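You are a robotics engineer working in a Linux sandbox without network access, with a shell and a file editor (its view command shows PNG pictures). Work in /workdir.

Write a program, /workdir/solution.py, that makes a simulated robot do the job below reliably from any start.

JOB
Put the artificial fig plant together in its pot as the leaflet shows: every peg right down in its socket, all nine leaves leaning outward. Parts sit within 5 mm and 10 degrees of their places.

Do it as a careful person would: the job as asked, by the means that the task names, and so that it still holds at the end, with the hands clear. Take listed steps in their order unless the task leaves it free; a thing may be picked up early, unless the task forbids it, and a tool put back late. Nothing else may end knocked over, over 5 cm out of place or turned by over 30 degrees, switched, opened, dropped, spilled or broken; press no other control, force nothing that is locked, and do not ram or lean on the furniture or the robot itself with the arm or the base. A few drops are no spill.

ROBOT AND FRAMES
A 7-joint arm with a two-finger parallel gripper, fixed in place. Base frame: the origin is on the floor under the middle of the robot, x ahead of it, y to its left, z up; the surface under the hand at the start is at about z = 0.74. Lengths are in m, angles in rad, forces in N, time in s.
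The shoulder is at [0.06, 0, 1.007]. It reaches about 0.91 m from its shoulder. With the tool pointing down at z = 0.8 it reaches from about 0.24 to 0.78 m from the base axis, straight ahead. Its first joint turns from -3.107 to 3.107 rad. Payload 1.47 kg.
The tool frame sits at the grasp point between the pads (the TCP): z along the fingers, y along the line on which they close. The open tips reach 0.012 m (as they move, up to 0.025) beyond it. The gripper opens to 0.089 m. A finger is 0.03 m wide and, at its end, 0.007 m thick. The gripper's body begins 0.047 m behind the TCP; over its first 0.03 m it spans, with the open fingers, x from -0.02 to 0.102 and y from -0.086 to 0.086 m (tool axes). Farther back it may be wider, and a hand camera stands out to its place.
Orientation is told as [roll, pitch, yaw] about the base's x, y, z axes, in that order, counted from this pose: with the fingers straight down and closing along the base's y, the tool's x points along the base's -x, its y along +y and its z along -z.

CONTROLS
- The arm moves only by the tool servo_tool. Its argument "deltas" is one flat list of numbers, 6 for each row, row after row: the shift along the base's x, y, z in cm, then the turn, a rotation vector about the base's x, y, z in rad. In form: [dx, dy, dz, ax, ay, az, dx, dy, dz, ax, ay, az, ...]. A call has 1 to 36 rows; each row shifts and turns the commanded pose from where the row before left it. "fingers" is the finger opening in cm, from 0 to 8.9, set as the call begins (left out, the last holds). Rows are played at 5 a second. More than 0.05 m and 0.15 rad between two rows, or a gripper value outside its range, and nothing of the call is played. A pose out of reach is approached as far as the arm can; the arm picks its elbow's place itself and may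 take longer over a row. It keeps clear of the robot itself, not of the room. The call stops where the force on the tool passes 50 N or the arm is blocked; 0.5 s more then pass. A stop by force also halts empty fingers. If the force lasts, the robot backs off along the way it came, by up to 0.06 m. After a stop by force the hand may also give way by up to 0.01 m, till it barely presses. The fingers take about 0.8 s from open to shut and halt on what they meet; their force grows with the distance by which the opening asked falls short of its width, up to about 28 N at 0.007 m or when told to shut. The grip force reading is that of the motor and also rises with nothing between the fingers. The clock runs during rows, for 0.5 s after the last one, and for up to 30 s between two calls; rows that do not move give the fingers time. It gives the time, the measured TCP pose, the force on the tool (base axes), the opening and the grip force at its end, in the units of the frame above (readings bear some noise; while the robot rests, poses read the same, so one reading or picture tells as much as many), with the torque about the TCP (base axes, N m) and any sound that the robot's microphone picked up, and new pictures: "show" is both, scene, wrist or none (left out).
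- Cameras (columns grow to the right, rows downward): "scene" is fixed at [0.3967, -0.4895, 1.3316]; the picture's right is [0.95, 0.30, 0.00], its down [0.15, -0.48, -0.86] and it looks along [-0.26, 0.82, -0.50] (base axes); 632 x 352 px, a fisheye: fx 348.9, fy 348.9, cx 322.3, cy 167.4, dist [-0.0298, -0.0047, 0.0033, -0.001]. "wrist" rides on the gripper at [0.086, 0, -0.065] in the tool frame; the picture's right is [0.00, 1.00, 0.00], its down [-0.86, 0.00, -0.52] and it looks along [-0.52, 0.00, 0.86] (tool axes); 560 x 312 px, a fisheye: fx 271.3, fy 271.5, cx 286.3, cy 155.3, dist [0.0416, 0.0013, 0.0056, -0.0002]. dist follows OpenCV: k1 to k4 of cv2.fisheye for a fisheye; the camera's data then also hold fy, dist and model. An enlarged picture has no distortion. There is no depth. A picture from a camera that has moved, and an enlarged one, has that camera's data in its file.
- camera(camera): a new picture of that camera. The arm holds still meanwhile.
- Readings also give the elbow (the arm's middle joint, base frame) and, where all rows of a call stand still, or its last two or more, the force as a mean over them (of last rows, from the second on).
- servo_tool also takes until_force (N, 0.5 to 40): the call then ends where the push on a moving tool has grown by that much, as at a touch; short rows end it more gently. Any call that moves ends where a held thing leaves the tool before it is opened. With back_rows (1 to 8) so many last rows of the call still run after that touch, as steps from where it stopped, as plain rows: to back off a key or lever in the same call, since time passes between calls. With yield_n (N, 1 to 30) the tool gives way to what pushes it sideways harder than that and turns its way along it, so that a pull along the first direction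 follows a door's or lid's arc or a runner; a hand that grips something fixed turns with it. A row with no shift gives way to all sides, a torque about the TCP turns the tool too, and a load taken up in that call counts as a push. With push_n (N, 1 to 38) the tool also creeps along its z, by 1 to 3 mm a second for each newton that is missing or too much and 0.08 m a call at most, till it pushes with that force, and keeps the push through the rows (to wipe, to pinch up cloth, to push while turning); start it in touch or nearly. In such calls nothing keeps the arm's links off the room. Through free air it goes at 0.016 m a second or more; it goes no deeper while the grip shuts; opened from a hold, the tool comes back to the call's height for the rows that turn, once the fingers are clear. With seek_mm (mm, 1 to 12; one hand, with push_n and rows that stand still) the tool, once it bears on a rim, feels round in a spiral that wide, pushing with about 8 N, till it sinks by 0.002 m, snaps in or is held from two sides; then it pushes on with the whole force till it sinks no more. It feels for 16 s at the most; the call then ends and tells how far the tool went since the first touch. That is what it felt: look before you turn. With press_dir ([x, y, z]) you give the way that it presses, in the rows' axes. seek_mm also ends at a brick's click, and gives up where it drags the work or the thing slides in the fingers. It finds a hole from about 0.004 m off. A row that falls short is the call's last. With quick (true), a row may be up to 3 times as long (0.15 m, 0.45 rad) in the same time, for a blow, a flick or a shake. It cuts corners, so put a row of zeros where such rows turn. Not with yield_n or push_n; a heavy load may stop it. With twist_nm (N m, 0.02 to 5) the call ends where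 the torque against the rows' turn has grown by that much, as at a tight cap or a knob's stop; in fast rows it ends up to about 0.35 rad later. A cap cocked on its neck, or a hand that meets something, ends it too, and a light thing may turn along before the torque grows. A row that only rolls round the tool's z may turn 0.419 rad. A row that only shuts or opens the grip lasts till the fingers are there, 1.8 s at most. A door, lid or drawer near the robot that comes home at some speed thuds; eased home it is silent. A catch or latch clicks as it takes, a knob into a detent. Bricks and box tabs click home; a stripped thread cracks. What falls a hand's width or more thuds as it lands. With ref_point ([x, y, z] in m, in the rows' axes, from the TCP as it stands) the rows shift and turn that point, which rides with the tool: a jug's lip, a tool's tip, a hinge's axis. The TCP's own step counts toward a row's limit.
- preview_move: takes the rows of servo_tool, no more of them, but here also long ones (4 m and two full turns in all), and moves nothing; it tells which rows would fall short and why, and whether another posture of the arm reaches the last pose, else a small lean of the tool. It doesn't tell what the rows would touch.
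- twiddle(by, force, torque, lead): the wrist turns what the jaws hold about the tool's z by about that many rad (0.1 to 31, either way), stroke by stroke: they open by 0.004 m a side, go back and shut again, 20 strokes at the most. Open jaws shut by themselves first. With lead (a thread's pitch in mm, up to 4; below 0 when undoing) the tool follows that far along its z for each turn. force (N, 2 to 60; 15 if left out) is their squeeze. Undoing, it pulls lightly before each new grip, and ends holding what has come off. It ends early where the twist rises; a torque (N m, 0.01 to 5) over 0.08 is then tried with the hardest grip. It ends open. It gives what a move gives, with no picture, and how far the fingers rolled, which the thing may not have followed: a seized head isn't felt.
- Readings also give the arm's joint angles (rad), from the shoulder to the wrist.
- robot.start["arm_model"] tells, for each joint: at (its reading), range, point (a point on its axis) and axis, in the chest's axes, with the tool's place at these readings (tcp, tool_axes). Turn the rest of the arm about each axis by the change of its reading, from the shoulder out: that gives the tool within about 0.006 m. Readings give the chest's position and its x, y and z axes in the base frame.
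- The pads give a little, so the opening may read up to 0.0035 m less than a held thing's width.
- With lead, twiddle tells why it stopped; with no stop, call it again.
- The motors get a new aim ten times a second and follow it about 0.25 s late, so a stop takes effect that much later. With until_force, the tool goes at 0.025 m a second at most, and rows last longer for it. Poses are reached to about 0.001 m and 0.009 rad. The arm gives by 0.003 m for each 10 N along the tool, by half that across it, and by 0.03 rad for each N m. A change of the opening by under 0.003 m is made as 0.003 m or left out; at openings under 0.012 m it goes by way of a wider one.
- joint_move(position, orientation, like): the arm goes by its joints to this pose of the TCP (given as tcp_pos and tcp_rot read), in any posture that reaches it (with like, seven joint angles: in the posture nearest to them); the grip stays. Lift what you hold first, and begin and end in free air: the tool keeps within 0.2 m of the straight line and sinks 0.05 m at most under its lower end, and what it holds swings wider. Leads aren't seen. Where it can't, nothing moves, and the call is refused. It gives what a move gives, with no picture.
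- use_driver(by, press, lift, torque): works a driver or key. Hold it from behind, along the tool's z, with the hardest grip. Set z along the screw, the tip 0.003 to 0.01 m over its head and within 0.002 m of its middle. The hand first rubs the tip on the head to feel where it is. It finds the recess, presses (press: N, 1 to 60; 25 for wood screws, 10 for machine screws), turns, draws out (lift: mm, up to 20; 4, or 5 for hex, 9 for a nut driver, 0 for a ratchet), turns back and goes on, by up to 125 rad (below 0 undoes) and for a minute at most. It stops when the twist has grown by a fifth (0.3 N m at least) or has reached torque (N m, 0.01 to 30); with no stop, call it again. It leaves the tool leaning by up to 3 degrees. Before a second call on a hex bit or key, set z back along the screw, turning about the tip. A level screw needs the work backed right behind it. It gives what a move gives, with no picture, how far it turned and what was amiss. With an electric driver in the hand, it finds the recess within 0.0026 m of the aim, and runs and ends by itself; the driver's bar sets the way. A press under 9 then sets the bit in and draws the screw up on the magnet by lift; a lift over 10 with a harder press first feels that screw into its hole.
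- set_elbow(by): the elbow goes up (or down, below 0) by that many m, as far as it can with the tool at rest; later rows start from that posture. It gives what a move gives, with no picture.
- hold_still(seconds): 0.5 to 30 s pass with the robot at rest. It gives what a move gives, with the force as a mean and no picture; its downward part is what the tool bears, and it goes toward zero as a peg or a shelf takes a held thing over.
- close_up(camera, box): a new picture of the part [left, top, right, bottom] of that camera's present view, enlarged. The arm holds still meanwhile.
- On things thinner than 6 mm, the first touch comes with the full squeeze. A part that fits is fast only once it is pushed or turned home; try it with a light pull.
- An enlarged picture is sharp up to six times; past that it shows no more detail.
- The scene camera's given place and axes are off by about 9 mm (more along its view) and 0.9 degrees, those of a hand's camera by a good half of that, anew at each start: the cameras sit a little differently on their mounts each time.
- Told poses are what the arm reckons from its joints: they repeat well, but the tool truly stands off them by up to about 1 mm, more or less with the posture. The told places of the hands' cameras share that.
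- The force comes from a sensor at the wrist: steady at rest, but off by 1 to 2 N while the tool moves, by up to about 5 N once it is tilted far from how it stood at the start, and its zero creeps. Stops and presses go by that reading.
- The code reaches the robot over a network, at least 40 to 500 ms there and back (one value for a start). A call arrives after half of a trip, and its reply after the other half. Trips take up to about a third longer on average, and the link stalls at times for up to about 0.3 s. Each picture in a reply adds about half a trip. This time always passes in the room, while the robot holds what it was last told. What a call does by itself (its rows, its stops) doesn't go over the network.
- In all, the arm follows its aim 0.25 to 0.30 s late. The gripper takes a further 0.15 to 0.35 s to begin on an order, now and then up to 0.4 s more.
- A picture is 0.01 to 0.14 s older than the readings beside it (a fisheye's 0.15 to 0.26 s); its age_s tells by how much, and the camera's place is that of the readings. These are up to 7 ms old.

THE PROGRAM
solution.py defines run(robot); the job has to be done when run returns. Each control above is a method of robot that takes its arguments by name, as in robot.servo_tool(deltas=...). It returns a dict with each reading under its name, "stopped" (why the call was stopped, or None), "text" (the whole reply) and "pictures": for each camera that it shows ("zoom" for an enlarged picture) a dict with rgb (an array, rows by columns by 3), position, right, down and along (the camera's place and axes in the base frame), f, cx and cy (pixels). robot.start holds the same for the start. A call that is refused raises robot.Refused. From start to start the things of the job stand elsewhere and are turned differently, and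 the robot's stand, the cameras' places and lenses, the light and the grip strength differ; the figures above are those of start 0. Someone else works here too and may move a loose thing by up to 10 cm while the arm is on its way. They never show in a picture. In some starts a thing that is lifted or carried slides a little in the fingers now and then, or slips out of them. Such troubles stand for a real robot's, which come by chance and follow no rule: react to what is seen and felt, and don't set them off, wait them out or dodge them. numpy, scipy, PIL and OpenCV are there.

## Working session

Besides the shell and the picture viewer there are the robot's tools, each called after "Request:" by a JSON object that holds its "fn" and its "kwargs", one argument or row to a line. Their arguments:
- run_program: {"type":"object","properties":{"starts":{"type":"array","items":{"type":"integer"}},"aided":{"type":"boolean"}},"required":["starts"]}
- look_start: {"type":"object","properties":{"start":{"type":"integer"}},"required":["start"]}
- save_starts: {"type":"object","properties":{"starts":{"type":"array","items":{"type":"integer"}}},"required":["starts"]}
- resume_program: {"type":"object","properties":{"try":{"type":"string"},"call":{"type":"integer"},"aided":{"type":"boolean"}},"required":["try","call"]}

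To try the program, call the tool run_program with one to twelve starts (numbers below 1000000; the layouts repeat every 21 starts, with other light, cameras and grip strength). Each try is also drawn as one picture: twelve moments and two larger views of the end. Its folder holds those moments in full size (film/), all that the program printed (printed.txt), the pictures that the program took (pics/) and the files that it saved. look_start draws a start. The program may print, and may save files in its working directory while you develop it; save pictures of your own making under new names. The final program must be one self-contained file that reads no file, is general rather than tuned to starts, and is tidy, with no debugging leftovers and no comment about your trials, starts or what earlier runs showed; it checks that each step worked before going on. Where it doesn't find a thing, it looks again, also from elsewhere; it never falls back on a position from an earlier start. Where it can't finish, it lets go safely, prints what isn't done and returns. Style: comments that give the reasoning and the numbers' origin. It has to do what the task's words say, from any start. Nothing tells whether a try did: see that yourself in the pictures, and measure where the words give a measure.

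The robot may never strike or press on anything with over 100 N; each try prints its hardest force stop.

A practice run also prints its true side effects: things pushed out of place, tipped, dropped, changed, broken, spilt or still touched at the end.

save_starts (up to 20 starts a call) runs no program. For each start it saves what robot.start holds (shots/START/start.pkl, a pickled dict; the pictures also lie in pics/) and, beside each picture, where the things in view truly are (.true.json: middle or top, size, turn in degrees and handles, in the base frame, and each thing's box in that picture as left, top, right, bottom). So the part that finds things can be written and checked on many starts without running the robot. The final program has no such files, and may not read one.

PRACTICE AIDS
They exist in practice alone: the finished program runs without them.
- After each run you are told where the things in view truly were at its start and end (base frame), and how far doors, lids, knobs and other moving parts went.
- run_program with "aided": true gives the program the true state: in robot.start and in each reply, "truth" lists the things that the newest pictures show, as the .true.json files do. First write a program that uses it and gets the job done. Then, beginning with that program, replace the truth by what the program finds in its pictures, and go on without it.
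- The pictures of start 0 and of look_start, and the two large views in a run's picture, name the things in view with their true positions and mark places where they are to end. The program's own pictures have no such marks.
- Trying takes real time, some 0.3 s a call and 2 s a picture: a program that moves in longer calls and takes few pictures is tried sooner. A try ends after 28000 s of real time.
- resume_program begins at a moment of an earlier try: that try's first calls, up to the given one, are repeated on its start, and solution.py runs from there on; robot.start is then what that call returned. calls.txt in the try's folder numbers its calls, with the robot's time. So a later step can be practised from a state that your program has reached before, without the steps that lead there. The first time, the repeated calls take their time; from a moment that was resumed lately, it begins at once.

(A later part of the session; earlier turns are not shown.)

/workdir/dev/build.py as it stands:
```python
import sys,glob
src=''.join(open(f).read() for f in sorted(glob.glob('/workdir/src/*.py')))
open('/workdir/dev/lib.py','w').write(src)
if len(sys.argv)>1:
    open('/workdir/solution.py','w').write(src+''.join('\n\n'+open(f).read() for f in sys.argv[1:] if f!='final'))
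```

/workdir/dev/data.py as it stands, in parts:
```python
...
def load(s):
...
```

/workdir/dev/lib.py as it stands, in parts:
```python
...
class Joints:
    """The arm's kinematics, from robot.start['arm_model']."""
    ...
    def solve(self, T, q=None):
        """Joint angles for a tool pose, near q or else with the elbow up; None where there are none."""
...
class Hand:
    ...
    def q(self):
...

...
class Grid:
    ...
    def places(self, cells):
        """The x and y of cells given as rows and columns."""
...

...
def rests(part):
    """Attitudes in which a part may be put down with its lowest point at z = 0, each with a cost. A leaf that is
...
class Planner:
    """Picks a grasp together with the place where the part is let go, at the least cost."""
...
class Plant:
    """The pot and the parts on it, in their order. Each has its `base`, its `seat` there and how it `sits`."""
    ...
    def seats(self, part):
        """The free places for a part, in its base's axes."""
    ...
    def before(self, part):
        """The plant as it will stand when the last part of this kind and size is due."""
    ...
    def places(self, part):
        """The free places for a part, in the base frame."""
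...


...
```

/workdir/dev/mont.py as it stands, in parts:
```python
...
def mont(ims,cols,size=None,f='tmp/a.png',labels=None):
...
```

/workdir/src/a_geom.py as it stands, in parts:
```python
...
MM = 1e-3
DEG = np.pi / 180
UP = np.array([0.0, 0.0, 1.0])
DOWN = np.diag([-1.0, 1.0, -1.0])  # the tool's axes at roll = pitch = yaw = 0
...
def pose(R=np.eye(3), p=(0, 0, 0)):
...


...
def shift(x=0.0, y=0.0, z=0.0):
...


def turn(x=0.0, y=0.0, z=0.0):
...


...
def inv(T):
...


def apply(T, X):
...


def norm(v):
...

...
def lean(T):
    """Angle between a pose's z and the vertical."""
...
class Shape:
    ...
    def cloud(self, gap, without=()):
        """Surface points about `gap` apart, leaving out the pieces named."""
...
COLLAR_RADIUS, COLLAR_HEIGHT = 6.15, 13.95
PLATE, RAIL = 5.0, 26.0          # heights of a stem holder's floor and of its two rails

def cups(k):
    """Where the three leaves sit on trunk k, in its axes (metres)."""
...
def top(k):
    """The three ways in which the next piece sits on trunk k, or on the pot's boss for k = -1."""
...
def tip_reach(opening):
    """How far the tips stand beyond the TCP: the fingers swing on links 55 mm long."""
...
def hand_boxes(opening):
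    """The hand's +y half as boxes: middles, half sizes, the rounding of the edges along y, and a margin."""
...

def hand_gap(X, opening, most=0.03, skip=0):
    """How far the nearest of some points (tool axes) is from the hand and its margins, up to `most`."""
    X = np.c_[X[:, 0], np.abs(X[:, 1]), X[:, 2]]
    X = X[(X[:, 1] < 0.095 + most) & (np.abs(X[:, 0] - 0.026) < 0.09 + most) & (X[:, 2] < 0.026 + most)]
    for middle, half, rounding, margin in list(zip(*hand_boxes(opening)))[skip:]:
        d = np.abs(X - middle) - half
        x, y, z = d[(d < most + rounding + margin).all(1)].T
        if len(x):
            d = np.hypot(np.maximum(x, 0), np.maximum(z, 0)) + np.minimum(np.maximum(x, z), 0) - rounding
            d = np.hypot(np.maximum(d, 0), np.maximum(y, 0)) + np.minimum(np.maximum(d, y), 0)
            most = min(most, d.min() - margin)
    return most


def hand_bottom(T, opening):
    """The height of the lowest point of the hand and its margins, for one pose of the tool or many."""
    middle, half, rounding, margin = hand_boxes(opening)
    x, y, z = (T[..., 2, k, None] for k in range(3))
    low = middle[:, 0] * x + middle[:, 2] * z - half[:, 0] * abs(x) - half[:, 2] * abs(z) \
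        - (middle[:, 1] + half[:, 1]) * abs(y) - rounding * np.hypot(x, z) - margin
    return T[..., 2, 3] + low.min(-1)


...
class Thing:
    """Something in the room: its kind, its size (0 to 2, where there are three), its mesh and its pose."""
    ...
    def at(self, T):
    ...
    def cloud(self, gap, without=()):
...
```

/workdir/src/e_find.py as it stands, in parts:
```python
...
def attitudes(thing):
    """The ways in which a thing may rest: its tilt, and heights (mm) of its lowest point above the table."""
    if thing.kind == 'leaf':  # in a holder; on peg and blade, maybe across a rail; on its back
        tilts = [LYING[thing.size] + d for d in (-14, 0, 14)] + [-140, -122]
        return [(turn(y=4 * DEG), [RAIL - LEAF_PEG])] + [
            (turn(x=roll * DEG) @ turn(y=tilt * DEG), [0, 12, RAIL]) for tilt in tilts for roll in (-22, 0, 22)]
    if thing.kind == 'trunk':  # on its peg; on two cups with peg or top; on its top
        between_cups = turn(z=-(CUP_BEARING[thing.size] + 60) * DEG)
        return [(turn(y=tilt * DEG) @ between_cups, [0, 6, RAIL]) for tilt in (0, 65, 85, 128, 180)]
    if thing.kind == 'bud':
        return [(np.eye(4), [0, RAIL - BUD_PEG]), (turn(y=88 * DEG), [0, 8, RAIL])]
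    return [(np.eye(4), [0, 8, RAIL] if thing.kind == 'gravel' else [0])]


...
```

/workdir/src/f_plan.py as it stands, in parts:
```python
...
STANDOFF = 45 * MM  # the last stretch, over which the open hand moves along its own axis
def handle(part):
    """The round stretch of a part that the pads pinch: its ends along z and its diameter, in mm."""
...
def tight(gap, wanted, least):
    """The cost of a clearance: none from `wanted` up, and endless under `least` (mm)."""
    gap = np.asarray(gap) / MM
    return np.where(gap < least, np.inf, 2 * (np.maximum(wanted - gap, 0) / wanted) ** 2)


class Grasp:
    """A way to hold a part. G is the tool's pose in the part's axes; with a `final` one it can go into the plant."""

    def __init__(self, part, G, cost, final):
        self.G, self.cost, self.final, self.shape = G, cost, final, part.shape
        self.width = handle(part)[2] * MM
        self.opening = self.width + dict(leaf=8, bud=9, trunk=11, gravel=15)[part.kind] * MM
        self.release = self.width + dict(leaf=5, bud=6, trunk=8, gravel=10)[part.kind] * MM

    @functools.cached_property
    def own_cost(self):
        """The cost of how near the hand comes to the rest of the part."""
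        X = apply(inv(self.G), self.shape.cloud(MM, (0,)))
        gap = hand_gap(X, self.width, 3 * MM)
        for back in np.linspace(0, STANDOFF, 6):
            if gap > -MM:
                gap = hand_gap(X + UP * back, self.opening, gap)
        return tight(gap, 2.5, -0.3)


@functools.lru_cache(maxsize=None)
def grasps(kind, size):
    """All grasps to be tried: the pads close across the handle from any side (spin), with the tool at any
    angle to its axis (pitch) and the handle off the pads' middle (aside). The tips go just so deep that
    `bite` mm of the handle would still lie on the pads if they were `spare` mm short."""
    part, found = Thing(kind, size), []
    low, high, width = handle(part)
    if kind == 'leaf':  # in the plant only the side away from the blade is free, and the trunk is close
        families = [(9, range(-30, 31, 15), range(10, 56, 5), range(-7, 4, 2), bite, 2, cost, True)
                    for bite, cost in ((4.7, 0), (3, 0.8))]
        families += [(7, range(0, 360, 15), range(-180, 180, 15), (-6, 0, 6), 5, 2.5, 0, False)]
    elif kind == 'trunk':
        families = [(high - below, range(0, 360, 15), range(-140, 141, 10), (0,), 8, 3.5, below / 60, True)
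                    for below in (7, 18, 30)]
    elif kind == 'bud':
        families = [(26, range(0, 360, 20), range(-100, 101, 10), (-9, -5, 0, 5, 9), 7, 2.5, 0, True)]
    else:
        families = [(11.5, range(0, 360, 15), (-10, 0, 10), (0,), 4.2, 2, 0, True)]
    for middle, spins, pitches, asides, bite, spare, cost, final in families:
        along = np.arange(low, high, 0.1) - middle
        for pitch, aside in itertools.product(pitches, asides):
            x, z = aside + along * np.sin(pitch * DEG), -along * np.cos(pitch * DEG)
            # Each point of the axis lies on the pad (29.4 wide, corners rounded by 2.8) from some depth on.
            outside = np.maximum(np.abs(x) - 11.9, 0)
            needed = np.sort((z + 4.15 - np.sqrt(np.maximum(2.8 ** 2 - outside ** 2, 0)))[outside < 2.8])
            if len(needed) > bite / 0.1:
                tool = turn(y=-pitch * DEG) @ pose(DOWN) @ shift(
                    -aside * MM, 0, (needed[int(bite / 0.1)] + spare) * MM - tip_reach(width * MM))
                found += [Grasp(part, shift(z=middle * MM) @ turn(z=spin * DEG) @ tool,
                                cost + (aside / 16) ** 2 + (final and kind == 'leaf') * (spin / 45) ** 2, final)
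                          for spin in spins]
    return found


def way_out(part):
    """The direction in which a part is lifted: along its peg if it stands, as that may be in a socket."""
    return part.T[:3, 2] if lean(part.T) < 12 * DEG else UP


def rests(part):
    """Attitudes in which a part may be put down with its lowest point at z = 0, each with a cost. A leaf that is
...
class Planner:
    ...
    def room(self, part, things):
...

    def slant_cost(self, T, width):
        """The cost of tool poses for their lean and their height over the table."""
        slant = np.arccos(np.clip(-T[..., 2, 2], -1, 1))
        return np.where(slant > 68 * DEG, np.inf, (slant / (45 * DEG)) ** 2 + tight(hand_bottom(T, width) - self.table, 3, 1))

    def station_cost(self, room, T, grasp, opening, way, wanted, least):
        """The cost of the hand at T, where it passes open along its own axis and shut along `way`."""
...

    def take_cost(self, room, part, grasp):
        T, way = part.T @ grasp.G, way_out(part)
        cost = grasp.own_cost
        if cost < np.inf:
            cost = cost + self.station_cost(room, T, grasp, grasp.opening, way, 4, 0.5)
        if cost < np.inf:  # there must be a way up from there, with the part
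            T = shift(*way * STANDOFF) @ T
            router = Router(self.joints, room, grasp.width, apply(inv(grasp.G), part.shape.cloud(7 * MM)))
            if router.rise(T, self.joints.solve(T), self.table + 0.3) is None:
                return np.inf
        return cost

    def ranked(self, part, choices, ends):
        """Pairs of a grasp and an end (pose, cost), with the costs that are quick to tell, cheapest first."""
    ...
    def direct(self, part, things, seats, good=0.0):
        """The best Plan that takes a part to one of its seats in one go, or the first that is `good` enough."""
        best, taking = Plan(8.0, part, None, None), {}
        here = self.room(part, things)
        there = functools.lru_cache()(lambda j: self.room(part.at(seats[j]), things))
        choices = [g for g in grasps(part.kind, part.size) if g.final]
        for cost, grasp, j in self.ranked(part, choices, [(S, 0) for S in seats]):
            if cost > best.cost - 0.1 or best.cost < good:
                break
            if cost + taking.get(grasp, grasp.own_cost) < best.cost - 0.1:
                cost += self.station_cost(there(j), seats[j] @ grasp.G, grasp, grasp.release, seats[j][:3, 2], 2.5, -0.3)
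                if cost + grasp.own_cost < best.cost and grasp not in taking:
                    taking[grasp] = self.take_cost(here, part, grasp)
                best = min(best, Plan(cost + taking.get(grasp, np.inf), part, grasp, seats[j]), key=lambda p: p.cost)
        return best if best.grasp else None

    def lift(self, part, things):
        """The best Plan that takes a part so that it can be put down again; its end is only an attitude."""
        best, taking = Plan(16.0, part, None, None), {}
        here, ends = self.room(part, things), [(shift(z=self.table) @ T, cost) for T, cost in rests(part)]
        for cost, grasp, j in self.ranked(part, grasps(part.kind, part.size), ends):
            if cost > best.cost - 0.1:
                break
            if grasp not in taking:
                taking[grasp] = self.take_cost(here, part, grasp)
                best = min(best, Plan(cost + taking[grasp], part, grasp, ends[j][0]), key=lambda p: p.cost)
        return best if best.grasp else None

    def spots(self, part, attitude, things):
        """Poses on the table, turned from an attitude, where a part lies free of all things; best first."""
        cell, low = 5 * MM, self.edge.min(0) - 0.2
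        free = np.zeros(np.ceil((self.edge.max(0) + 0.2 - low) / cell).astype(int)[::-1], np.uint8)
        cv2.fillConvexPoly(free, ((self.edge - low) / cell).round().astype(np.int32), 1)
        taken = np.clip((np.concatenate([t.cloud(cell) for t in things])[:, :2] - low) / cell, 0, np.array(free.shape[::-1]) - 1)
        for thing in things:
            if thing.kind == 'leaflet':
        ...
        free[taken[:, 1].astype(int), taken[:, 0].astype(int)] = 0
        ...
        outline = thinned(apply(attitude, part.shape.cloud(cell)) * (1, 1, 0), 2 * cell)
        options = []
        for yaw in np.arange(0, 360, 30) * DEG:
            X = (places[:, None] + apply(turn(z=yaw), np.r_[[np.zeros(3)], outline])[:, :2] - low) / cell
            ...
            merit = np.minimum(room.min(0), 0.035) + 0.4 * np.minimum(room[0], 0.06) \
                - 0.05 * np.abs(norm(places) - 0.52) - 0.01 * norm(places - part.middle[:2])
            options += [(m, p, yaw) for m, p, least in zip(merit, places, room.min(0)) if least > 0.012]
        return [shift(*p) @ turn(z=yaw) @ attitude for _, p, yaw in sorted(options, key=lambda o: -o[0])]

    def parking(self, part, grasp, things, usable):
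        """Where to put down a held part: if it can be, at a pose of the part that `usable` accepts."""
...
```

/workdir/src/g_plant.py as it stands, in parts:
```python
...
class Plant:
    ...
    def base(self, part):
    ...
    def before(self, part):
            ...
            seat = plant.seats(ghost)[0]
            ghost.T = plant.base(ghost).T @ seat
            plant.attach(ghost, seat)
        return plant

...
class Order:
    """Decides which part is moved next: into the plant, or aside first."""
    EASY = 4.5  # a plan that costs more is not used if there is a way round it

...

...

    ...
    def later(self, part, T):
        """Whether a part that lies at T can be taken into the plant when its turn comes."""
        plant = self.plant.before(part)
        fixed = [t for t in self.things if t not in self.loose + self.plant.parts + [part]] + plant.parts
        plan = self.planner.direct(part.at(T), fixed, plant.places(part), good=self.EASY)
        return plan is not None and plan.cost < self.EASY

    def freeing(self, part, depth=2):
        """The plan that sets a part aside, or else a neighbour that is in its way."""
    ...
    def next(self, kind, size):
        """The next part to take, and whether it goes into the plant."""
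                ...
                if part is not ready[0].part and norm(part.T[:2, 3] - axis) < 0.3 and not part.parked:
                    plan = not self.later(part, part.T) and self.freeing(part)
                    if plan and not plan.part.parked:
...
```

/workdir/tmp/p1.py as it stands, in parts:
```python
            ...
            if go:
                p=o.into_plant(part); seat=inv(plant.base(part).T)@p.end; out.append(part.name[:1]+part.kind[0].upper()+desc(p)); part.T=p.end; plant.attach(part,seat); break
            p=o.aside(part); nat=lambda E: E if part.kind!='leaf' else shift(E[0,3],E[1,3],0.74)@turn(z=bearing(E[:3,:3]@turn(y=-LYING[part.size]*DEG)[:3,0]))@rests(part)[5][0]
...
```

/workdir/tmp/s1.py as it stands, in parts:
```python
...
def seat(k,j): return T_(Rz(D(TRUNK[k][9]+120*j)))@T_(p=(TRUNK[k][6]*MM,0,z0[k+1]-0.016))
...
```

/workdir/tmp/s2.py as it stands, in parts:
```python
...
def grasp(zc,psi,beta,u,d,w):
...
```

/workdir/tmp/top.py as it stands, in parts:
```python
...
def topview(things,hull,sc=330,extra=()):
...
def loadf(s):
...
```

```bash
cd /workdir && python - <<'E'
p='/workdir/src/a_geom.py'; s=open(p).read()
a=s.index("def hand_gap("); b=s.index("def hand_bottom(")
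s=s[:a]+'''def hand_gap(X, opening, most):
    """How far the nearest of some points (tool axes) is from the hand and its margins, up to `most`."""
    x, y, z = X.T
    keep = (z < 0.026 + most) & (np.abs(y) < 0.095 + most) & (np.abs(x - 0.026) < 0.09 + most)
    middle, half, rounding, margin = hand_boxes(opening)
    x, y, z = (np.abs(np.float32(v) - np.float32(middle[:, k, None])) - np.float32(half[:, k, None])
               for k, v in enumerate((x[keep], np.abs(y[keep]), z[keep])))
    near = np.nonzero(np.maximum(np.maximum(x, y), z) < np.float32(most + rounding + margin)[:, None])
    x, y, z = x[near], y[near], z[near]
    d = np.hypot(np.maximum(x, 0), np.maximum(z, 0)) + np.minimum(np.maximum(x, z), 0) - rounding[near[0]]
    d = np.hypot(np.maximum(d, 0), np.maximum(y, 0)) + np.minimum(np.maximum(d, y), 0)
    return np.min(d - margin[near[0]], initial=most)


'''+s[b:]
open(p,'w').write(s)
p='/workdir/src/f_plan.py'; s=open(p).read()
a=s.index("class Grasp:"); b=s.index("def way_out(")
s=s[:a]+'''@functools.lru_cache(maxsize=None)
def surroundings(kind, size):
    """Points on a part apart from its handle, dense near it; for a leaf also those on the trunk that takes it."""
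    shape, middle = Thing(kind, size).shape, UP * np.mean(handle(Thing(kind, size))[:2]) * MM
    fine, coarse = shape.cloud(0.6 * MM, (0,)), shape.cloud(2.5 * MM, (0,))
    own = np.r_[fine[norm(fine - middle) < 0.035], coarse[norm(coarse - middle) > 0.033]]
    if kind != 'leaf':
        return own, own[:0]
    trunk = Thing('trunk', size, inv(cups(size)[0])).cloud(0.6 * MM)
    return own, trunk[(trunk[:, 2] > -0.005) & (norm(trunk) < 0.035)]


class Grasp:
    """A way to hold a part: G is the tool's pose in the part's axes. The hand comes with `opening` and leaves
    a socket with `release`, which is less, as there is little room in the plant."""

    def __init__(self, part, G, cost=0.0, wanted=2.5):
        self.G, self.cost, self.wanted = G, cost, wanted
        self.own, self.trunk = surroundings(part.kind, part.size)
        self.width = handle(part)[2] * MM
        self.opening = self.width + dict(leaf=8, bud=9, trunk=11, gravel=15)[part.kind] * MM
        self.release = self.width + dict(leaf=5, bud=6, trunk=8, gravel=10)[part.kind] * MM

    def gap(self, X):
        return hand_gap(apply(inv(self.G), X), self.width, 4 * MM)

    @functools.cached_property
    def own_cost(self):
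        """The cost of how near the hand comes to the rest of the part."""
        X, gap = apply(inv(self.G), self.own), self.gap(self.own)
        for back in np.linspace(0, STANDOFF, 5):
            if gap > -MM:
                gap = hand_gap(X + UP * back, self.opening, gap)
        return tight(gap, self.wanted, -0.5)


def pinches(part, middle, spins, pitch, aside, bite, spare):
    """Tool poses whose pads close across a part's handle at the height `middle`: from any side (spin), with the
    tool at an angle to its axis (pitch) and the handle off the pads' middle (aside). The tips go just so deep
    that `bite` mm of the handle would still lie on the pads if they were `spare` mm short."""
    low, high, width = handle(part)
    along = np.arange(low, high, 0.1) - middle
    x, z = aside + along * np.sin(pitch * DEG), -along * np.cos(pitch * DEG)
    outside = np.maximum(np.abs(x) - 11.9, 0)  # the pad is 29.4 wide, its corners rounded by 2.8, 1.35 from the tip
    needed = np.sort((z + 4.15 - np.sqrt(np.maximum(2.8 ** 2 - outside ** 2, 0)))[outside < 2.8])
    if len(needed) <= bite / 0.1:
        return []
    tool = turn(y=-pitch * DEG) @ pose(DOWN) @ shift(-aside * MM, 0, (needed[int(bite / 0.1)] + spare) * MM - tip_reach(width * MM))
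    return [shift(z=middle * MM) @ turn(z=spin * DEG) @ tool for spin in spins]


@functools.lru_cache(maxsize=None)
def grasps(kind, size, final):
    """All grasps to be tried on a part; with the `final` ones it can go into the plant."""
    part = Thing(kind, size)
    if kind == 'leaf' and final:
        # In the plant the fingers pass between the blade and the top of the trunk, with 0.5 mm to spare on each
        # side at a small leaf. They keep to the middle of that gap.
        found = []
        for spin, pitch in itertools.product(range(-20, 21, 10), range(10, 51, 5)):
            row = [Grasp(part, G) for aside in np.arange(-5, 5, 0.5) + 0.25 * pitch - 7
                   for G in pinches(part, 9, [spin], pitch, aside, 5, 2)]
            found.append(max(((min(g.gap(g.own), g.gap(g.trunk)), spin, g.G) for g in row), key=lambda f: f[0]))
        best = min(max(f[0] for f in found), 2.5 * MM)
        return [Grasp(part, G, 1.5 * max(best - gap, 0) / (best + 0.5 * MM) + (spin / 40) ** 2, MM)
                for gap, spin, G in found if gap > -0.3 * MM]
    middles, pitches, asides, bite, spare = dict(
        leaf=([7], range(-180, 180, 15), (-6, 0, 6), 5, 2.5),
        trunk=(handle(part)[1] - np.array([7, 18, 30]), range(-60, 61, 10) if final else range(-140, 141, 20), [0], 8, 3.5),
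        bud=([26], range(-70, 71, 10), (-9, -5, 0, 5, 9), 7, 2.5), gravel=([11.5], (-10, 0, 10), [0], 4.2, 2))[kind]
    return [Grasp(part, G, (aside / 16) ** 2 + (middles[0] - middle) / 60)
            for middle, pitch, aside in itertools.product(middles, pitches, asides)
            for G in pinches(part, middle, range(0, 360, 20), pitch, aside, bite, spare)]


'''+s[b:]
s=s.replace("        choices = [g for g in grasps(part.kind, part.size) if g.final]\n        for cost, grasp, j in self.ranked(part, choices, [(S, 0) for S in seats]):","        for cost, grasp, j in self.ranked(part, grasps(part.kind, part.size, True), [(S, 0) for S in seats]):")
s=s.replace("grasps(part.kind, part.size), ends)","grasps(part.kind, part.size, False), ends)")
s=s.replace('''        there = functools.lru_cache()(lambda j: self.room(part.at(seats[j]), things))
''','''        there = functools.lru_cache()(lambda j: self.socket_room(part.at(seats[j]), things))
''')
s=s.replace("self.station_cost(there(j), seats[j] @ grasp.G, grasp, grasp.release, seats[j][:3, 2], 2.5, -0.3)","self.seat_cost(there(j), seats[j], grasp)")
s=s.replace('''    def slant_cost(''','''    def socket_room(self, part, things):
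        """The room round a part in its seat. A leaf's grasps allow for its trunk already."""
        return self.room(part, [t for t in things if part.kind != 'leaf' or (t.kind, t.size) != ('trunk', part.size)])

    def slant_cost(''')
s=s.replace('''    def take_cost(''','''    def seat_cost(self, room, seat, grasp):
        return self.station_cost(room, seat @ grasp.G, grasp, grasp.release, seat[:3, 2], 3, 0)

    def take_cost(''')
s=s.replace("tight(gap, self.wanted, -0.5)","tight(gap, self.wanted, -0.5)").replace("(spin / 40) ** 2, MM)","(spin / 40) ** 2, 0.01)")
s=s.replace('''        return tight(gap, self.wanted, -0.5)''','''        return tight(gap, self.wanted, -0.5)''')
s=s.replace("np.where(gap < least, np.inf, 2 * (np.maximum(wanted - gap, 0) / wanted) ** 2)","np.where(gap < least, np.inf, 2 * np.clip((wanted - gap) / (wanted - least), 0, 1) ** 2)")
s=s.replace("(spin / 40) ** 2, 0.01)","(spin / 40) ** 2, 0)")
open(p,'w').write(s)
E
python dev/build.py && time timeout 500 python tmp/p1.py "[21,22]"
```

```text
21 11s gG0.6(s-60 p0 l1) lT0.0(s-120 p0 l0) 
   ASIDE medium leaf[ 0.5  -0.23]0.3(s180 p-45 l7) tilt 52 roll 0[ 0.46 -0.25]
   
   ASIDE small leaf[ 0.3  -0.24]0.0(s0 p60 l2) tilt 61 roll 0[ 0.38 -0.25]
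   lL0.4(s0 p20 l20) lL0.4(s0 p20 l18) lL0.2(s0 p15 l15) mT0.0(s-40 p0 l0) mL0.3(s0 p15 l11) mL0.7(s0 p20 l31) 
   ASIDE medium leaf[ 0.46 -0.25]0.3(s20 p60 l18) tilt 51 roll 0[0.58 0.11]
   mL2.7(s0 p20 l32) sT0.0(s0 p0 l0) sL3.2(s0 p20 l41) sL1.1(s0 p10 l6) 
   ASIDE small leaf[ 0.4 -0.5]0.1(s180 p-75 l10) tilt 64 roll 0[0.34 0.39]
   sL2.5(s0 p10 l52) bB0.0(s0 p0 l1)
22 6s gG0.8(s-20 p0 l0) lT0.0(s80 p0 l0) 
   ASIDE small leaf[ 0.36 -0.24]0.0(s180 p-60 l1) tilt 61 roll 0[ 0.42 -0.25]
   lL0.4(s0 p20 l21) lL0.3(s0 p10 l7) lL0.4(s0 p20 l21) mT0.0(s-60 p0 l0) mL0.3(s0 p10 l6) mL0.3(s0 p10 l6) mL1.7(s0 p10 l6) sT0.0(s0 p0 l0) sL1.2(s0 p20 l41) 
   ASIDE small leaf[ 0.26 -0.37]0.0(s180 p-60 l3) tilt 62 roll 0[ 0.28 -0.43]
   sL3.0(s0 p10 l52) 
   ASIDE small leaf[ 0.35 -0.47]0.1(s180 p-60 l3) tilt 62 roll 0[ 0.28 -0.47]
   sL3.0(s0 p10 l52) bB0.0(s-20 p0 l1)
real	0m16.561s
user	0m20.029s
sys	0m0.189s
```

```bash
cd /workdir && cat > tmp/p3.py <<'E'
import sys,time,pickle,glob; sys.path.insert(0,'/workdir/dev')
__name__='x'; exec(open('tmp/top.py').read())
st=pickle.load(open('shots/1/start.pkl','rb')); J=Joints(st); things,hull,err=loadf(22); P=Planner(J,0.74,hull[:,0]*MM); plant=Plant([t for t in things if t.kind=='pot'][0])
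def sp(G):
    z=-G[:3,2]; y=G[:3,1]; psi=np.degrees(np.arctan2(-y[0],y[1])); zz=turn(z=-psi*DEG)[:3,:3]@z; return round(psi),round(np.degrees(np.arctan2(-zz[0],zz[2])))
for k in range(3): print(k,[(sp(g.G),round(float(g.cost),1),round(g.gap(g.own)/MM,1),round(g.gap(g.trunk)/MM,1),round(float(g.own_cost),1)) for g in grasps('leaf',k,True) if sp(g.G)[0] in(0,10,20) and sp(g.G)[1]%10==0])
l=[t for t in things if t.name=='small leaf' and t.T[0,3]<0.3][0]; pl=plant.before(l); th=[t for t in things if t.kind in('pot','holder','leaflet')]+pl.parts; S=pl.places(l)[0]
here=P.room(l,th); there=P.socket_room(l.at(S),th)
for g in grasps('leaf',2,True):
    if sp(g.G)[0]==0: q=J.solve(l.T@g.G); print(sp(g.G),'slant',P.slant_cost(l.T@g.G,g.width).round(2),'take',np.round(P.take_cost(here,l,g),2),'seat',np.round(P.seat_cost(there,S,g),2),P.slant_cost(S@g.G,g.width).round(2),None if q is None else q.round(2))
E
python tmp/p3.py 2>&1 | sed 's/np.float[0-9]*//g' | cut -c1-700
```

```text
0 [((0, 10), 0.0, (3.6), (3.8), 0.0), ((0, 20), 0.0, (3.6), (4.0), 0.0), ((0, 30), 0.0, (3.6), (3.5), 0.0), ((0, 40), 0.2, (2.1), (2.1), 0.0), ((0, 50), 0.6, (1.3), (1.4), 0.0), ((10, 10), 0.6, (1.7), (1.4), 0.0), ((10, 20), 0.5, (2.0), (1.7), 0.0), ((10, 30), 0.6, (1.5), (1.9), 0.0), ((10, 40), 0.9, (0.8), (1.1), 0.0), ((20, 20), 1.5, (0.3), (-0.0), 0.0), ((20, 30), 1.5, (-0.0), (0.3), 0.0)]
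1 [((0, 10), 0.2, (1.7), (1.6), 0.0), ((0, 20), 0.0, (2.1), (2.0), 0.0), ((0, 30), 0.1, (2.0), (1.9), 0.0), ((0, 40), 0.4, (1.4), (1.4), 0.0), ((0, 50), 1.1, (0.2), (0.4), 0.0)]
2 [((0, 10), 0.9, (0.1), (-0.2), 0.0), ((0, 20), 0.2, (0.5), (0.2), 0.0), ((0, 30), 0.0, (0.6), (0.3), 0.0), ((0, 40), 0.6, (0.1), (-0.0), 0.0)]
(0, 10) slant 1.35 take inf seat 0.24 0.05 [-0.56  0.39 -0.08  2.35 -1.17  0.99  2.72]
(0, 15) slant 1.1 take inf seat inf 0.11 [-0.61  0.34 -0.08  2.37 -1.15  0.9   2.66]
(0, 20) slant 0.89 take inf seat inf 0.2 [-0.66  0.3  -0.08  2.4  -1.12  0.81  2.6 ]
(0, 25) slant 0.69 take inf seat inf 0.31 [-0.71  0.27 -0.07  2.42 -1.08  0.73  2.52]
(0, 30) slant 0.52 take inf seat inf 0.44 [-0.77  0.24 -0.07  2.44 -1.02  0.65  2.43]
(0, 35) slant 0.37 take 0.0 seat inf 0.6 [-0.82  0.21 -0.06  2.46 -0.94  0.57  2.31]
(0, 40) slant 0.25 take 0.0 seat inf 0.79 [-0.87  0.2  -0.06  2.48 -0.83  0.5   2.18]
(0, 45) slant 0.15 take 0.06 seat inf 1.0 [-0.91  0.18 -0.05  2.49 -0.68  0.45  2.01]
```

```bash
cd /workdir && cat > tmp/p4.py <<'E'
import sys,time,pickle,glob; sys.path.insert(0,'/workdir/dev')
__name__='x'; exec(open('tmp/top.py').read())
ims=[]
for k in range(3):
  for droop in (0,4):
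    plant=Plant(Thing('pot',None,np.eye(4))); L=Thing('leaf',k); pl=plant.before(L); S=pl.places(L)[0]
    X={}
    for p in pl.parts:
        if p.kind=='leaf': X.setdefault(p.size,[]).append(p.at(p.T@shift(z=-0.007)@turn(y=droop*DEG)@shift(z=0.007)).cloud(1.5*MM))
    X={n:apply(inv(S),np.concatenate(v)) for n,v in X.items()}; row=[]
    for pitch in (0,5,10,15,20,25,30,35,40):
        G=pinches(L,9,[0],pitch,0.25*pitch-(8,7,5.5)[k],5,2)[0]; row.append('p%d '%pitch+'/'.join('%.0f'%(hand_gap(apply(inv(G),v),0.0173,0.03)/MM) for v in X.values()))
    print(k,droop,*row,sep=' | ')
  row=[]
  for pitch in (10,20,25,30,35,40,50):
        G=pinches(L,9,[180],-pitch,-(0.25*pitch-(8,7,5.5)[k]),5,2)[0]; g=Grasp(L,G); own=g.own[norm(g.own)>0.05]; row.append('p%d own %.1f trunk %.1f far %.0f table %.1f '%(pitch,g.gap(g.own)/MM,g.gap(g.trunk)/MM,hand_gap(apply(inv(G),own),0.02,0.03)/MM,hand_bottom(rests(L)[5][0]@G,0.02)/MM)+'/'.join('%.0f'%(hand_gap(apply(inv(G),v),0.0173,0.03)/MM) for v in X.values()))
  print(' flip',*row,sep=' | ')
E
python tmp/p4.py; ls runs/009_start1/film | head -20; python -c "
import json;print({k:v for k,v in json.load(open('start0/pics/000_scene.json')).items()})"
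```

```text
0 | 0 | p0 26 | p5 26 | p10 24 | p15 21 | p20 17 | p25 13 | p30 10 | p35 6 | p40 2
0 | 4 | p0 27 | p5 28 | p10 28 | p15 24 | p20 20 | p25 17 | p30 13 | p35 9 | p40 5
 flip | p10 own 3.2 trunk 4.0 far 14 table 13.1 28 | p20 own 3.5 trunk 4.0 far 17 table 13.2 20 | p25 own 3.5 trunk 4.0 far 17 table 13.7 17 | p30 own 3.3 trunk 3.5 far 18 table 14.3 13 | p35 own 3.0 trunk 2.8 far 18 table 15.2 10 | p40 own 2.6 trunk 2.1 far 18 table 16.3 7 | p50 own 1.3 trunk 1.4 far 17 table 15.4 -1
1 | 0 | p0 30/18 | p5 30/16 | p10 30/13 | p15 30/10 | p20 30/7 | p25 20/3 | p30 9/0 | p35 -1/-3 | p40 -10/-6
1 | 4 | p0 30/19 | p5 30/20 | p10 30/18 | p15 30/14 | p20 30/11 | p25 27/8 | p30 17/5 | p35 6/1 | p40 -4/-3
 flip | p10 own 1.7 trunk 1.6 far 12 table 7.0 30/19 | p20 own 2.1 trunk 2.0 far 15 table 8.2 30/13 | p25 own 2.1 trunk 2.0 far 16 table 8.4 30/10 | p30 own 2.0 trunk 1.9 far 16 table 8.9 30/7 | p35 own 1.8 trunk 1.6 far 17 table 9.5 30/4 | p40 own 1.4 trunk 1.4 far 17 table 10.5 30/0 | p50 own 0.2 trunk 0.4 far 16 table 13.0 27/-6
2 | 0 | p0 30/21/10 | p5 30/21/7 | p10 30/21/4 | p15 30/20/1 | p20 30/9/-2 | p25 30/-2/-5 | p30 30/-12/-7 | p35 30/-19/-10 | p40 30/-19/-12
2 | 4 | p0 30/24/12 | p5 30/24/12 | p10 30/24/9 | p15 30/25/6 | p20 30/16/3 | p25 30/5/-0 | p30 30/-6/-4 | p35 30/-15/-7 | p40 30/-19/-10
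 flip | p10 own 0.1 trunk -0.2 far 10 table -19.9 30/24/11 | p20 own 0.5 trunk 0.2 far 14 table 1.9 30/25/5 | p25 own 0.6 trunk 0.3 far 15 table 3.4 30/26/2 | p30 own 0.6 trunk 0.3 far 16 table 3.6 30/26/-1 | p35 own 0.4 trunk 0.2 far 17 table 4.2 30/26/-5 | p40 own 0.1 trunk -0.0 far 17 table 4.9 30/22/-8 | p50 own -0.6 trunk -0.3 far 17 table 7.2 30/5/-13
00_0s.png
01_17s.png
02_28s.png
03_40s.png
04_51s.png
05_62s.png
06_79s.png
07_90s.png
08_103s.png
09_119s.png
10_133s.png
11_144s.png
{'position': [0.3967, -0.4895, 1.3316], 'right': [0.9542, 0.299, 0.0], 'down': [0.1508, -0.4812, -0.8635], 'along': [-0.2582, 0.824, -0.5043], 'f': 348.9, 'cx': 322.3, 'cy': 167.4, 'fy': 348.9, 'dist': [-0.0298, -0.0047, 0.0033, -0.001], 'model': 'fisheye', 'age_s': 0.199}
```

```bash
cd /workdir && python - <<'E'
p='/workdir/src/f_plan.py'; s=open(p).read()
s=s.replace("grasp.release, seat[:3, 2], 3, 0)","grasp.release, seat[:3, 2], 3, -2)")
s=s.replace('''        options = []
        for yaw''','''        axis = next(t for t in things if t.kind == 'pot').T[:2, 3]
        options = []
        for yaw''')
s=s.replace('''                - 0.05 * np.abs(norm(places) - 0.52) - 0.01 * norm(places - part.middle[:2])
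''','''                - 0.05 * np.abs(norm(places) - 0.52) - 0.01 * norm(places - part.middle[:2])
            for ahead in (0, 0.15):  # the hand will come from over the part and lean along it; the plant is wide
                merit -= 0.3 * np.maximum(0.32 - norm(places + ahead * np.array([np.cos(yaw), np.sin(yaw)]) - axis), 0)
''')
a=s.index("    def parking(")
s=s[:a]+'''    def parking(self, part, grasp, things, cost_then):
        """Where to put down a held part. cost_then tells the cost of taking it up again from a pose."""
        ends = [(shift(z=self.table) @ T, cost) for T, cost in rests(part)]
        attitude = min(ends, key=lambda end: end[1] + self.slant_cost(end[0] @ grasp.G, grasp.width))[0]
        options = []
        for end in self.spots(part, attitude, things)[:1200:5]:
            cost = self.station_cost(self.room(part.at(end), things), end @ grasp.G, grasp, grasp.opening, UP, 8, 3)
            if cost < 1:
                options.append((cost + min(cost_then(end), 20), end))
                if options[-1][0] < 1.5 + 0.05 * len(options) or len(options) == 40:
                    break
        return min(options, key=lambda option: option[0])[1] if options else None
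'''
open(p,'w').write(s)
p='/workdir/src/g_plant.py'; s=open(p).read()
s=s.replace("ghost.T = plant.base(ghost).T @ seat\n","ghost.T = plant.base(ghost).T @ seat @ turn(y=DROOP * (ghost.kind == 'leaf'))\n")
s=s.replace('''        """Whether a part that lies at T can be taken into the plant when its turn comes."""''','''        """The cost of taking a part that lies at T into the plant when its turn comes."""''')
s=s.replace('''plant.places(part), good=self.EASY)
        return plan is not None and plan.cost < self.EASY''','''plant.places(part), good=1.5)
        return plan.cost if plan else np.inf''')
s=s.replace("plan = not self.later(part, part.T) and self.freeing(part)","plan = self.later(part, part.T) > self.EASY and self.freeing(part)").replace("EASY = 4.5","EASY = 4.0")
open(p,'w').write(s)
p='/workdir/src/a_geom.py'; s=open(p).read()
s=s.replace("PLATE, RAIL = 5.0","DROOP = 4 * DEG                  # a leaf's weight tips it by this much in its socket\nPLATE, RAIL = 5.0")
open(p,'w').write(s)
p='/workdir/src/e_find.py'; s=open(p).read(); s=s.replace("turn(y=4 * DEG)","turn(y=DROOP)"); open(p,'w').write(s)
E
sed -i "s/out.append(part.name\[:1\]+part.kind\[0\].upper()+desc(p)); part.T=p.end;/out.append(part.name[:1]+part.kind[0].upper()+(desc(p) if p.cost>2 else '')); part.T=p.end@turn(y=DROOP*(part.kind=='leaf'));/; s/'\\\\n   ASIDE '/'[ASIDE '/; s/+'\\\\n  ')/+']')/" tmp/p1.py
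python dev/build.py && (timeout 550 python tmp/p1.py "[21,22,23,24,25,26,27,28,29]" > tmp/o1 & timeout 550 python tmp/p1.py "[30,31,33,34,35,36,37,38,40]" > tmp/o2; wait); cat tmp/o1 tmp/o2
```

```text
21 11s gG lT [ASIDE medium leaf[ 0.5  -0.23]0.3(s180 p-45 l7) tilt 52 roll 0[0.48 0.41]] [ASIDE small leaf[ 0.3  -0.24]0.0(s0 p60 l2) tilt 61 roll 0[0.3  0.45]] lL lL lL mT mL mL mL2.7(s0 p25 l27) sT sL sL [ASIDE small leaf[ 0.4 -0.5]0.1(s180 p-75 l10) tilt 64 roll 0[0.36 0.39]] sL bB
22 10s gG lT [ASIDE small leaf[ 0.36 -0.24]0.0(s180 p-60 l1) tilt 61 roll 0[0.32 0.43]] lL lL lL mT mL mL mL sT sL [ASIDE small leaf[ 0.26 -0.37]0.0(s180 p-60 l3) tilt 62 roll 0[0.36 0.43]] sL [ASIDE small leaf[ 0.35 -0.47]0.1(s180 p-60 l3) tilt 62 roll 0[ 0.32 -0.45]] sL bB
23 8s gG lT [ASIDE small leaf[ 0.47 -0.28]0.1(s180 p-60 l4) tilt 64 roll 0[0.39 0.34]] [ASIDE medium leaf[ 0.62 -0.25]0.0(s0 p45 l4) tilt 40 roll 0[ 0.35 -0.46]] lL lL lL mT mL mL [ASIDE medium leaf[ 0.59 -0.51]0.6(s180 p-75 l20) tilt 54 roll 0[ 0.35 -0.46]] mL sT sL sL sL bB
24 36s gG lT [ASIDE medium leaf[0.5  0.36]0.7(s180 p-75 l20) tilt 54 roll 0[0.51 0.07]] [ASIDE small leaf[0.38 0.19]0.0(s180 p-60 l1) tilt 61 roll 0[0.65 0.03]] [ASIDE small leaf[0.57 0.2 ]0.1(s180 p-75 l10) tilt 64 roll 0[0.67 0.15]] [ASIDE medium trunk[0.25 0.51]0.5(s60 p60 l5) tilt 65 roll -52[-0.11  0.67]] [ASIDE short trunk[0.29 0.45]2.9(s120 p80 l14) tilt 65 roll -60[0.73 0.03]] lL2.3(s10 p45 l7) lL [ASIDE large leaf[0.12 0.78]1.0(s-60 p45 l24) tilt 43 roll 14[0.33 0.77]] [ASIDE large leaf[0.33 0.77]0.9(s140 p-30 l25) tilt 41 roll 0[0.35 0.77]] lL mT mL mL [ASIDE medium leaf[0.7  0.11]0.1(s180 p-45 l7) tilt 52 roll 0[0.51 0.07]] mL2.1(s0 p30 l22) sT2.0(s120 p50 l40) sL sL2.9(s0 p20 l41) sL bB
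25 12s gG lT [ASIDE small leaf[ 0.43 -0.09]0.0(s180 p-60 l2) tilt 61 roll 0[ 0.41 -0.46]] lL lL lL2.7(s-20 p15 l26) mT mL mL mL2.5(s0 p10 l7) sT sL sL [ASIDE small leaf[ 0.49 -0.21]0.5(s180 p-75 l13) tilt 63 roll 0[ 0.41 -0.46]] sL bB
26 19s gG lT [ASIDE small leaf[0.41 0.24]0.7(s-140 p-60 l6) tilt 65 roll -14[0.53 0.05]] [ASIDE small leaf[0.45 0.11]0.1(s0 p60 l16) tilt 64 roll 0[ 0.65 -0.07]] [ASIDE medium leaf[0.57 0.31]2.1(s160 p-15 l11) tilt 3 roll 0[0.05 0.53]] lL lL lL mT mL mL mL sT sL sL sL3.7(s0 p15 l46) bB
27 12s gG lT [ASIDE medium leaf[ 0.58 -0.21]0.3(s180 p-60 l17) tilt 61 roll 0[ 0.35 -0.42]] [ASIDE small leaf[ 0.34 -0.25]0.0(s0 p60 l2) tilt 62 roll 0[0.33 0.46]] lL lL [ASIDE large leaf[0.67 0.42]0.2(s-160 p-45 l14) tilt 41 roll 0[0.49 0.44]] lL mT mL mL [ASIDE medium leaf[ 0.63 -0.36]0.2(s0 p45 l6) tilt 49 roll 0[ 0.33 -0.52]] mL sT sL sL3.4(s0 p15 l46) sL bB
28 8s gG lT lL lL [ASIDE large leaf[0.72 0.46]1.0(s-60 p45 l24) tilt 42 roll 14[0.37 0.41]] lL mT mL mL FAIL no way to take a medium leaf
29 13s gG lT lL lL lL2.9(s10 p40 l6) mT mL mL mL sT sL [ASIDE small leaf[ 0.28 -0.1 ]0.9(s-20 p90 l19) tilt 71 roll 0[ 0.3  -0.42]] sL [ASIDE small leaf[ 0.35 -0.21]0.0(s0 p60 l1) tilt 61 roll 0[ 0.32 -0.4 ]] sL2.5(s0 p20 l41) bB
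30 28s gG lT [ASIDE small leaf[ 0.39 -0.27]2.3(s40 p60 l39) tilt 50 roll -14[ 0.28 -0.52]] [ASIDE medium leaf[ 0.55 -0.14]0.1(s180 p-45 l7) tilt 52 roll 0[ 0.48 -0.5 ]] [ASIDE small leaf[ 0.32 -0.17]0.7(s140 p-60 l7) tilt 65 roll 14[0.64 0.38]] lL lL lL mT mL2.7(s0 p25 l27) mL [ASIDE medium leaf[ 0.57 -0.43]0.0(s180 p-45 l6) tilt 51 roll 0[ 0.52 -0.32]] mL2.7(s0 p25 l27) sT sL2.7(s0 p25 l24) sL sL bB
31 15s gG lT [ASIDE small leaf[ 0.39 -0.17]0.0(s180 p-60 l1) tilt 61 roll 0[0.38 0.44]] [ASIDE medium leaf[ 0.5  -0.19]0.0(s180 p-45 l7) tilt 52 roll 0[ 0.28 -0.54]] lL lL lL mT mL mL mL2.7(s0 p25 l27) sT sL2.9(s0 p25 l28) sL sL bB
33 17s gG lT [ASIDE medium leaf[ 0.56 -0.24]0.1(s180 p-45 l7) tilt 52 roll 0[0.43 0.29]] [ASIDE small leaf[ 0.41 -0.13]0.0(s0 p60 l3) tilt 62 roll 0[0.45 0.33]] lL lL lL mT mL [ASIDE medium leaf[ 0.61 -0.56]0.3(s-20 p45 l15) tilt 51 roll 0[0.43 0.25]] mL FAIL no way to take a medium leaf
34 12s gG lT [ASIDE medium leaf[0.64 0.25]0.1(s0 p45 l7) tilt 52 roll 0[0.05 0.47]] lL lL [ASIDE large leaf[0.22 0.73]0.3(s-160 p-45 l14) tilt 41 roll 0[0.13 0.69]] lL mT mL mL mL sT sL [ASIDE small leaf[0.51 0.04]0.3(s-160 p-60 l6) tilt 63 roll 0[-0.01  0.57]] sL [ASIDE small leaf[ 0.72 -0.03]0.2(s180 p-75 l11) tilt 63 roll 0[-0.03  0.59]] sL2.6(s0 p20 l41) bB
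35 19s gG lT [ASIDE medium leaf[ 0.65 -0.06]0.0(s0 p45 l7) tilt 52 roll 0[ 0.39 -0.39]] [ASIDE small leaf[ 0.38 -0.06]4.1(s-20 p15 l12) tilt 3 roll 0[ 0.39 -0.45]] lL lL lL mT mL mL mL sT sL2.9(s0 p15 l11) sL sL bB
36 12s gG lT [ASIDE small leaf[0.68 0.09]0.8(s180 p-75 l12) tilt 62 roll 0[0.03 0.59]] [ASIDE medium leaf[0.64 0.23]1.7(s0 p15 l11) tilt 3 roll 0[0.15 0.69]] lL lL lL mT mL mL mL sT sL sL2.4(s0 p10 l51) sL2.5(s0 p20 l41) bB
37 11s gG lT [ASIDE medium leaf[ 0.61 -0.11]0.1(s0 p45 l7) tilt 52 roll 0[ 0.33 -0.5 ]] [ASIDE small leaf[ 0.44 -0.08]0.0(s0 p60 l2) tilt 61 roll 0[0.33 0.6 ]] lL lL [ASIDE large leaf[0.55 0.55]0.5(s40 p45 l11) tilt 43 roll -14[ 0.33 -0.24]] lL mT mL mL3.0(s0 p30 l27) mL sT sL sL FAIL no way to take a small leaf
38 9s gG lT [ASIDE small leaf[ 0.43 -0.31]1.5(s0 p15 l11) tilt 3 roll 0[0.41 0.32]] lL lL lL mT mL mL FAIL no way to take a medium leaf
40 9s gG lT [ASIDE large leaf[0.54 0.11]1.3(s40 p30 l38) tilt 43 roll 0[0.33 0.39]] [ASIDE medium leaf[ 0.58 -0.23]0.3(s-160 p-45 l16) tilt 52 roll 0[0.33 0.09]] [ASIDE medium leaf[ 0.65 -0.38]0.6(s0 p30 l27) tilt 53 roll 0[ 0.45 -0.65]] lL lL lL mT mL mL [ASIDE medium leaf[ 0.64 -0.5 ]0.3(s-160 p-60 l19) tilt 52 roll 0[0.33 0.17]] mL sT sL sL sL bB
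```

```bash
cd /workdir && cat >> tmp/p1.py <<'E'
    if len(ARG)>1:
        print([(t.name,t.T[:3,3].round(3),round(lean(t.T)/DEG),t.parked) for t in things if t not in plant.parts and t.kind=='leaf']); ims.append(topview(things,hull,sc=500))
if ims: mont(ims,2,950)
E
python tmp/p1.py "[33,37,38,24]" v | cut -c1-300 | grep -v gG
```

```text
[('small leaf', array([0.45, 0.33, 0.75]), 62, 1), ('small leaf', array([ 0.328, -0.382,  0.749]), 71, 0), ('small leaf', array([ 0.392, -0.445,  0.766]), 3, 0), ('medium leaf', array([ 0.534, -0.324,  0.756]), 54, 0)]
[('small leaf', array([ 0.363, -0.291,  0.752]), 125, 0)]
[('small leaf', array([ 0.363, -0.38 ,  0.75 ]), 62, 0), ('small leaf', array([0.41, 0.32, 0.75]), 62, 1), ('small leaf', array([ 0.429, -0.437,  0.765]), 3, 0), ('medium leaf', array([ 0.613, -0.659,  0.748]), 52, 0)]
[]
```

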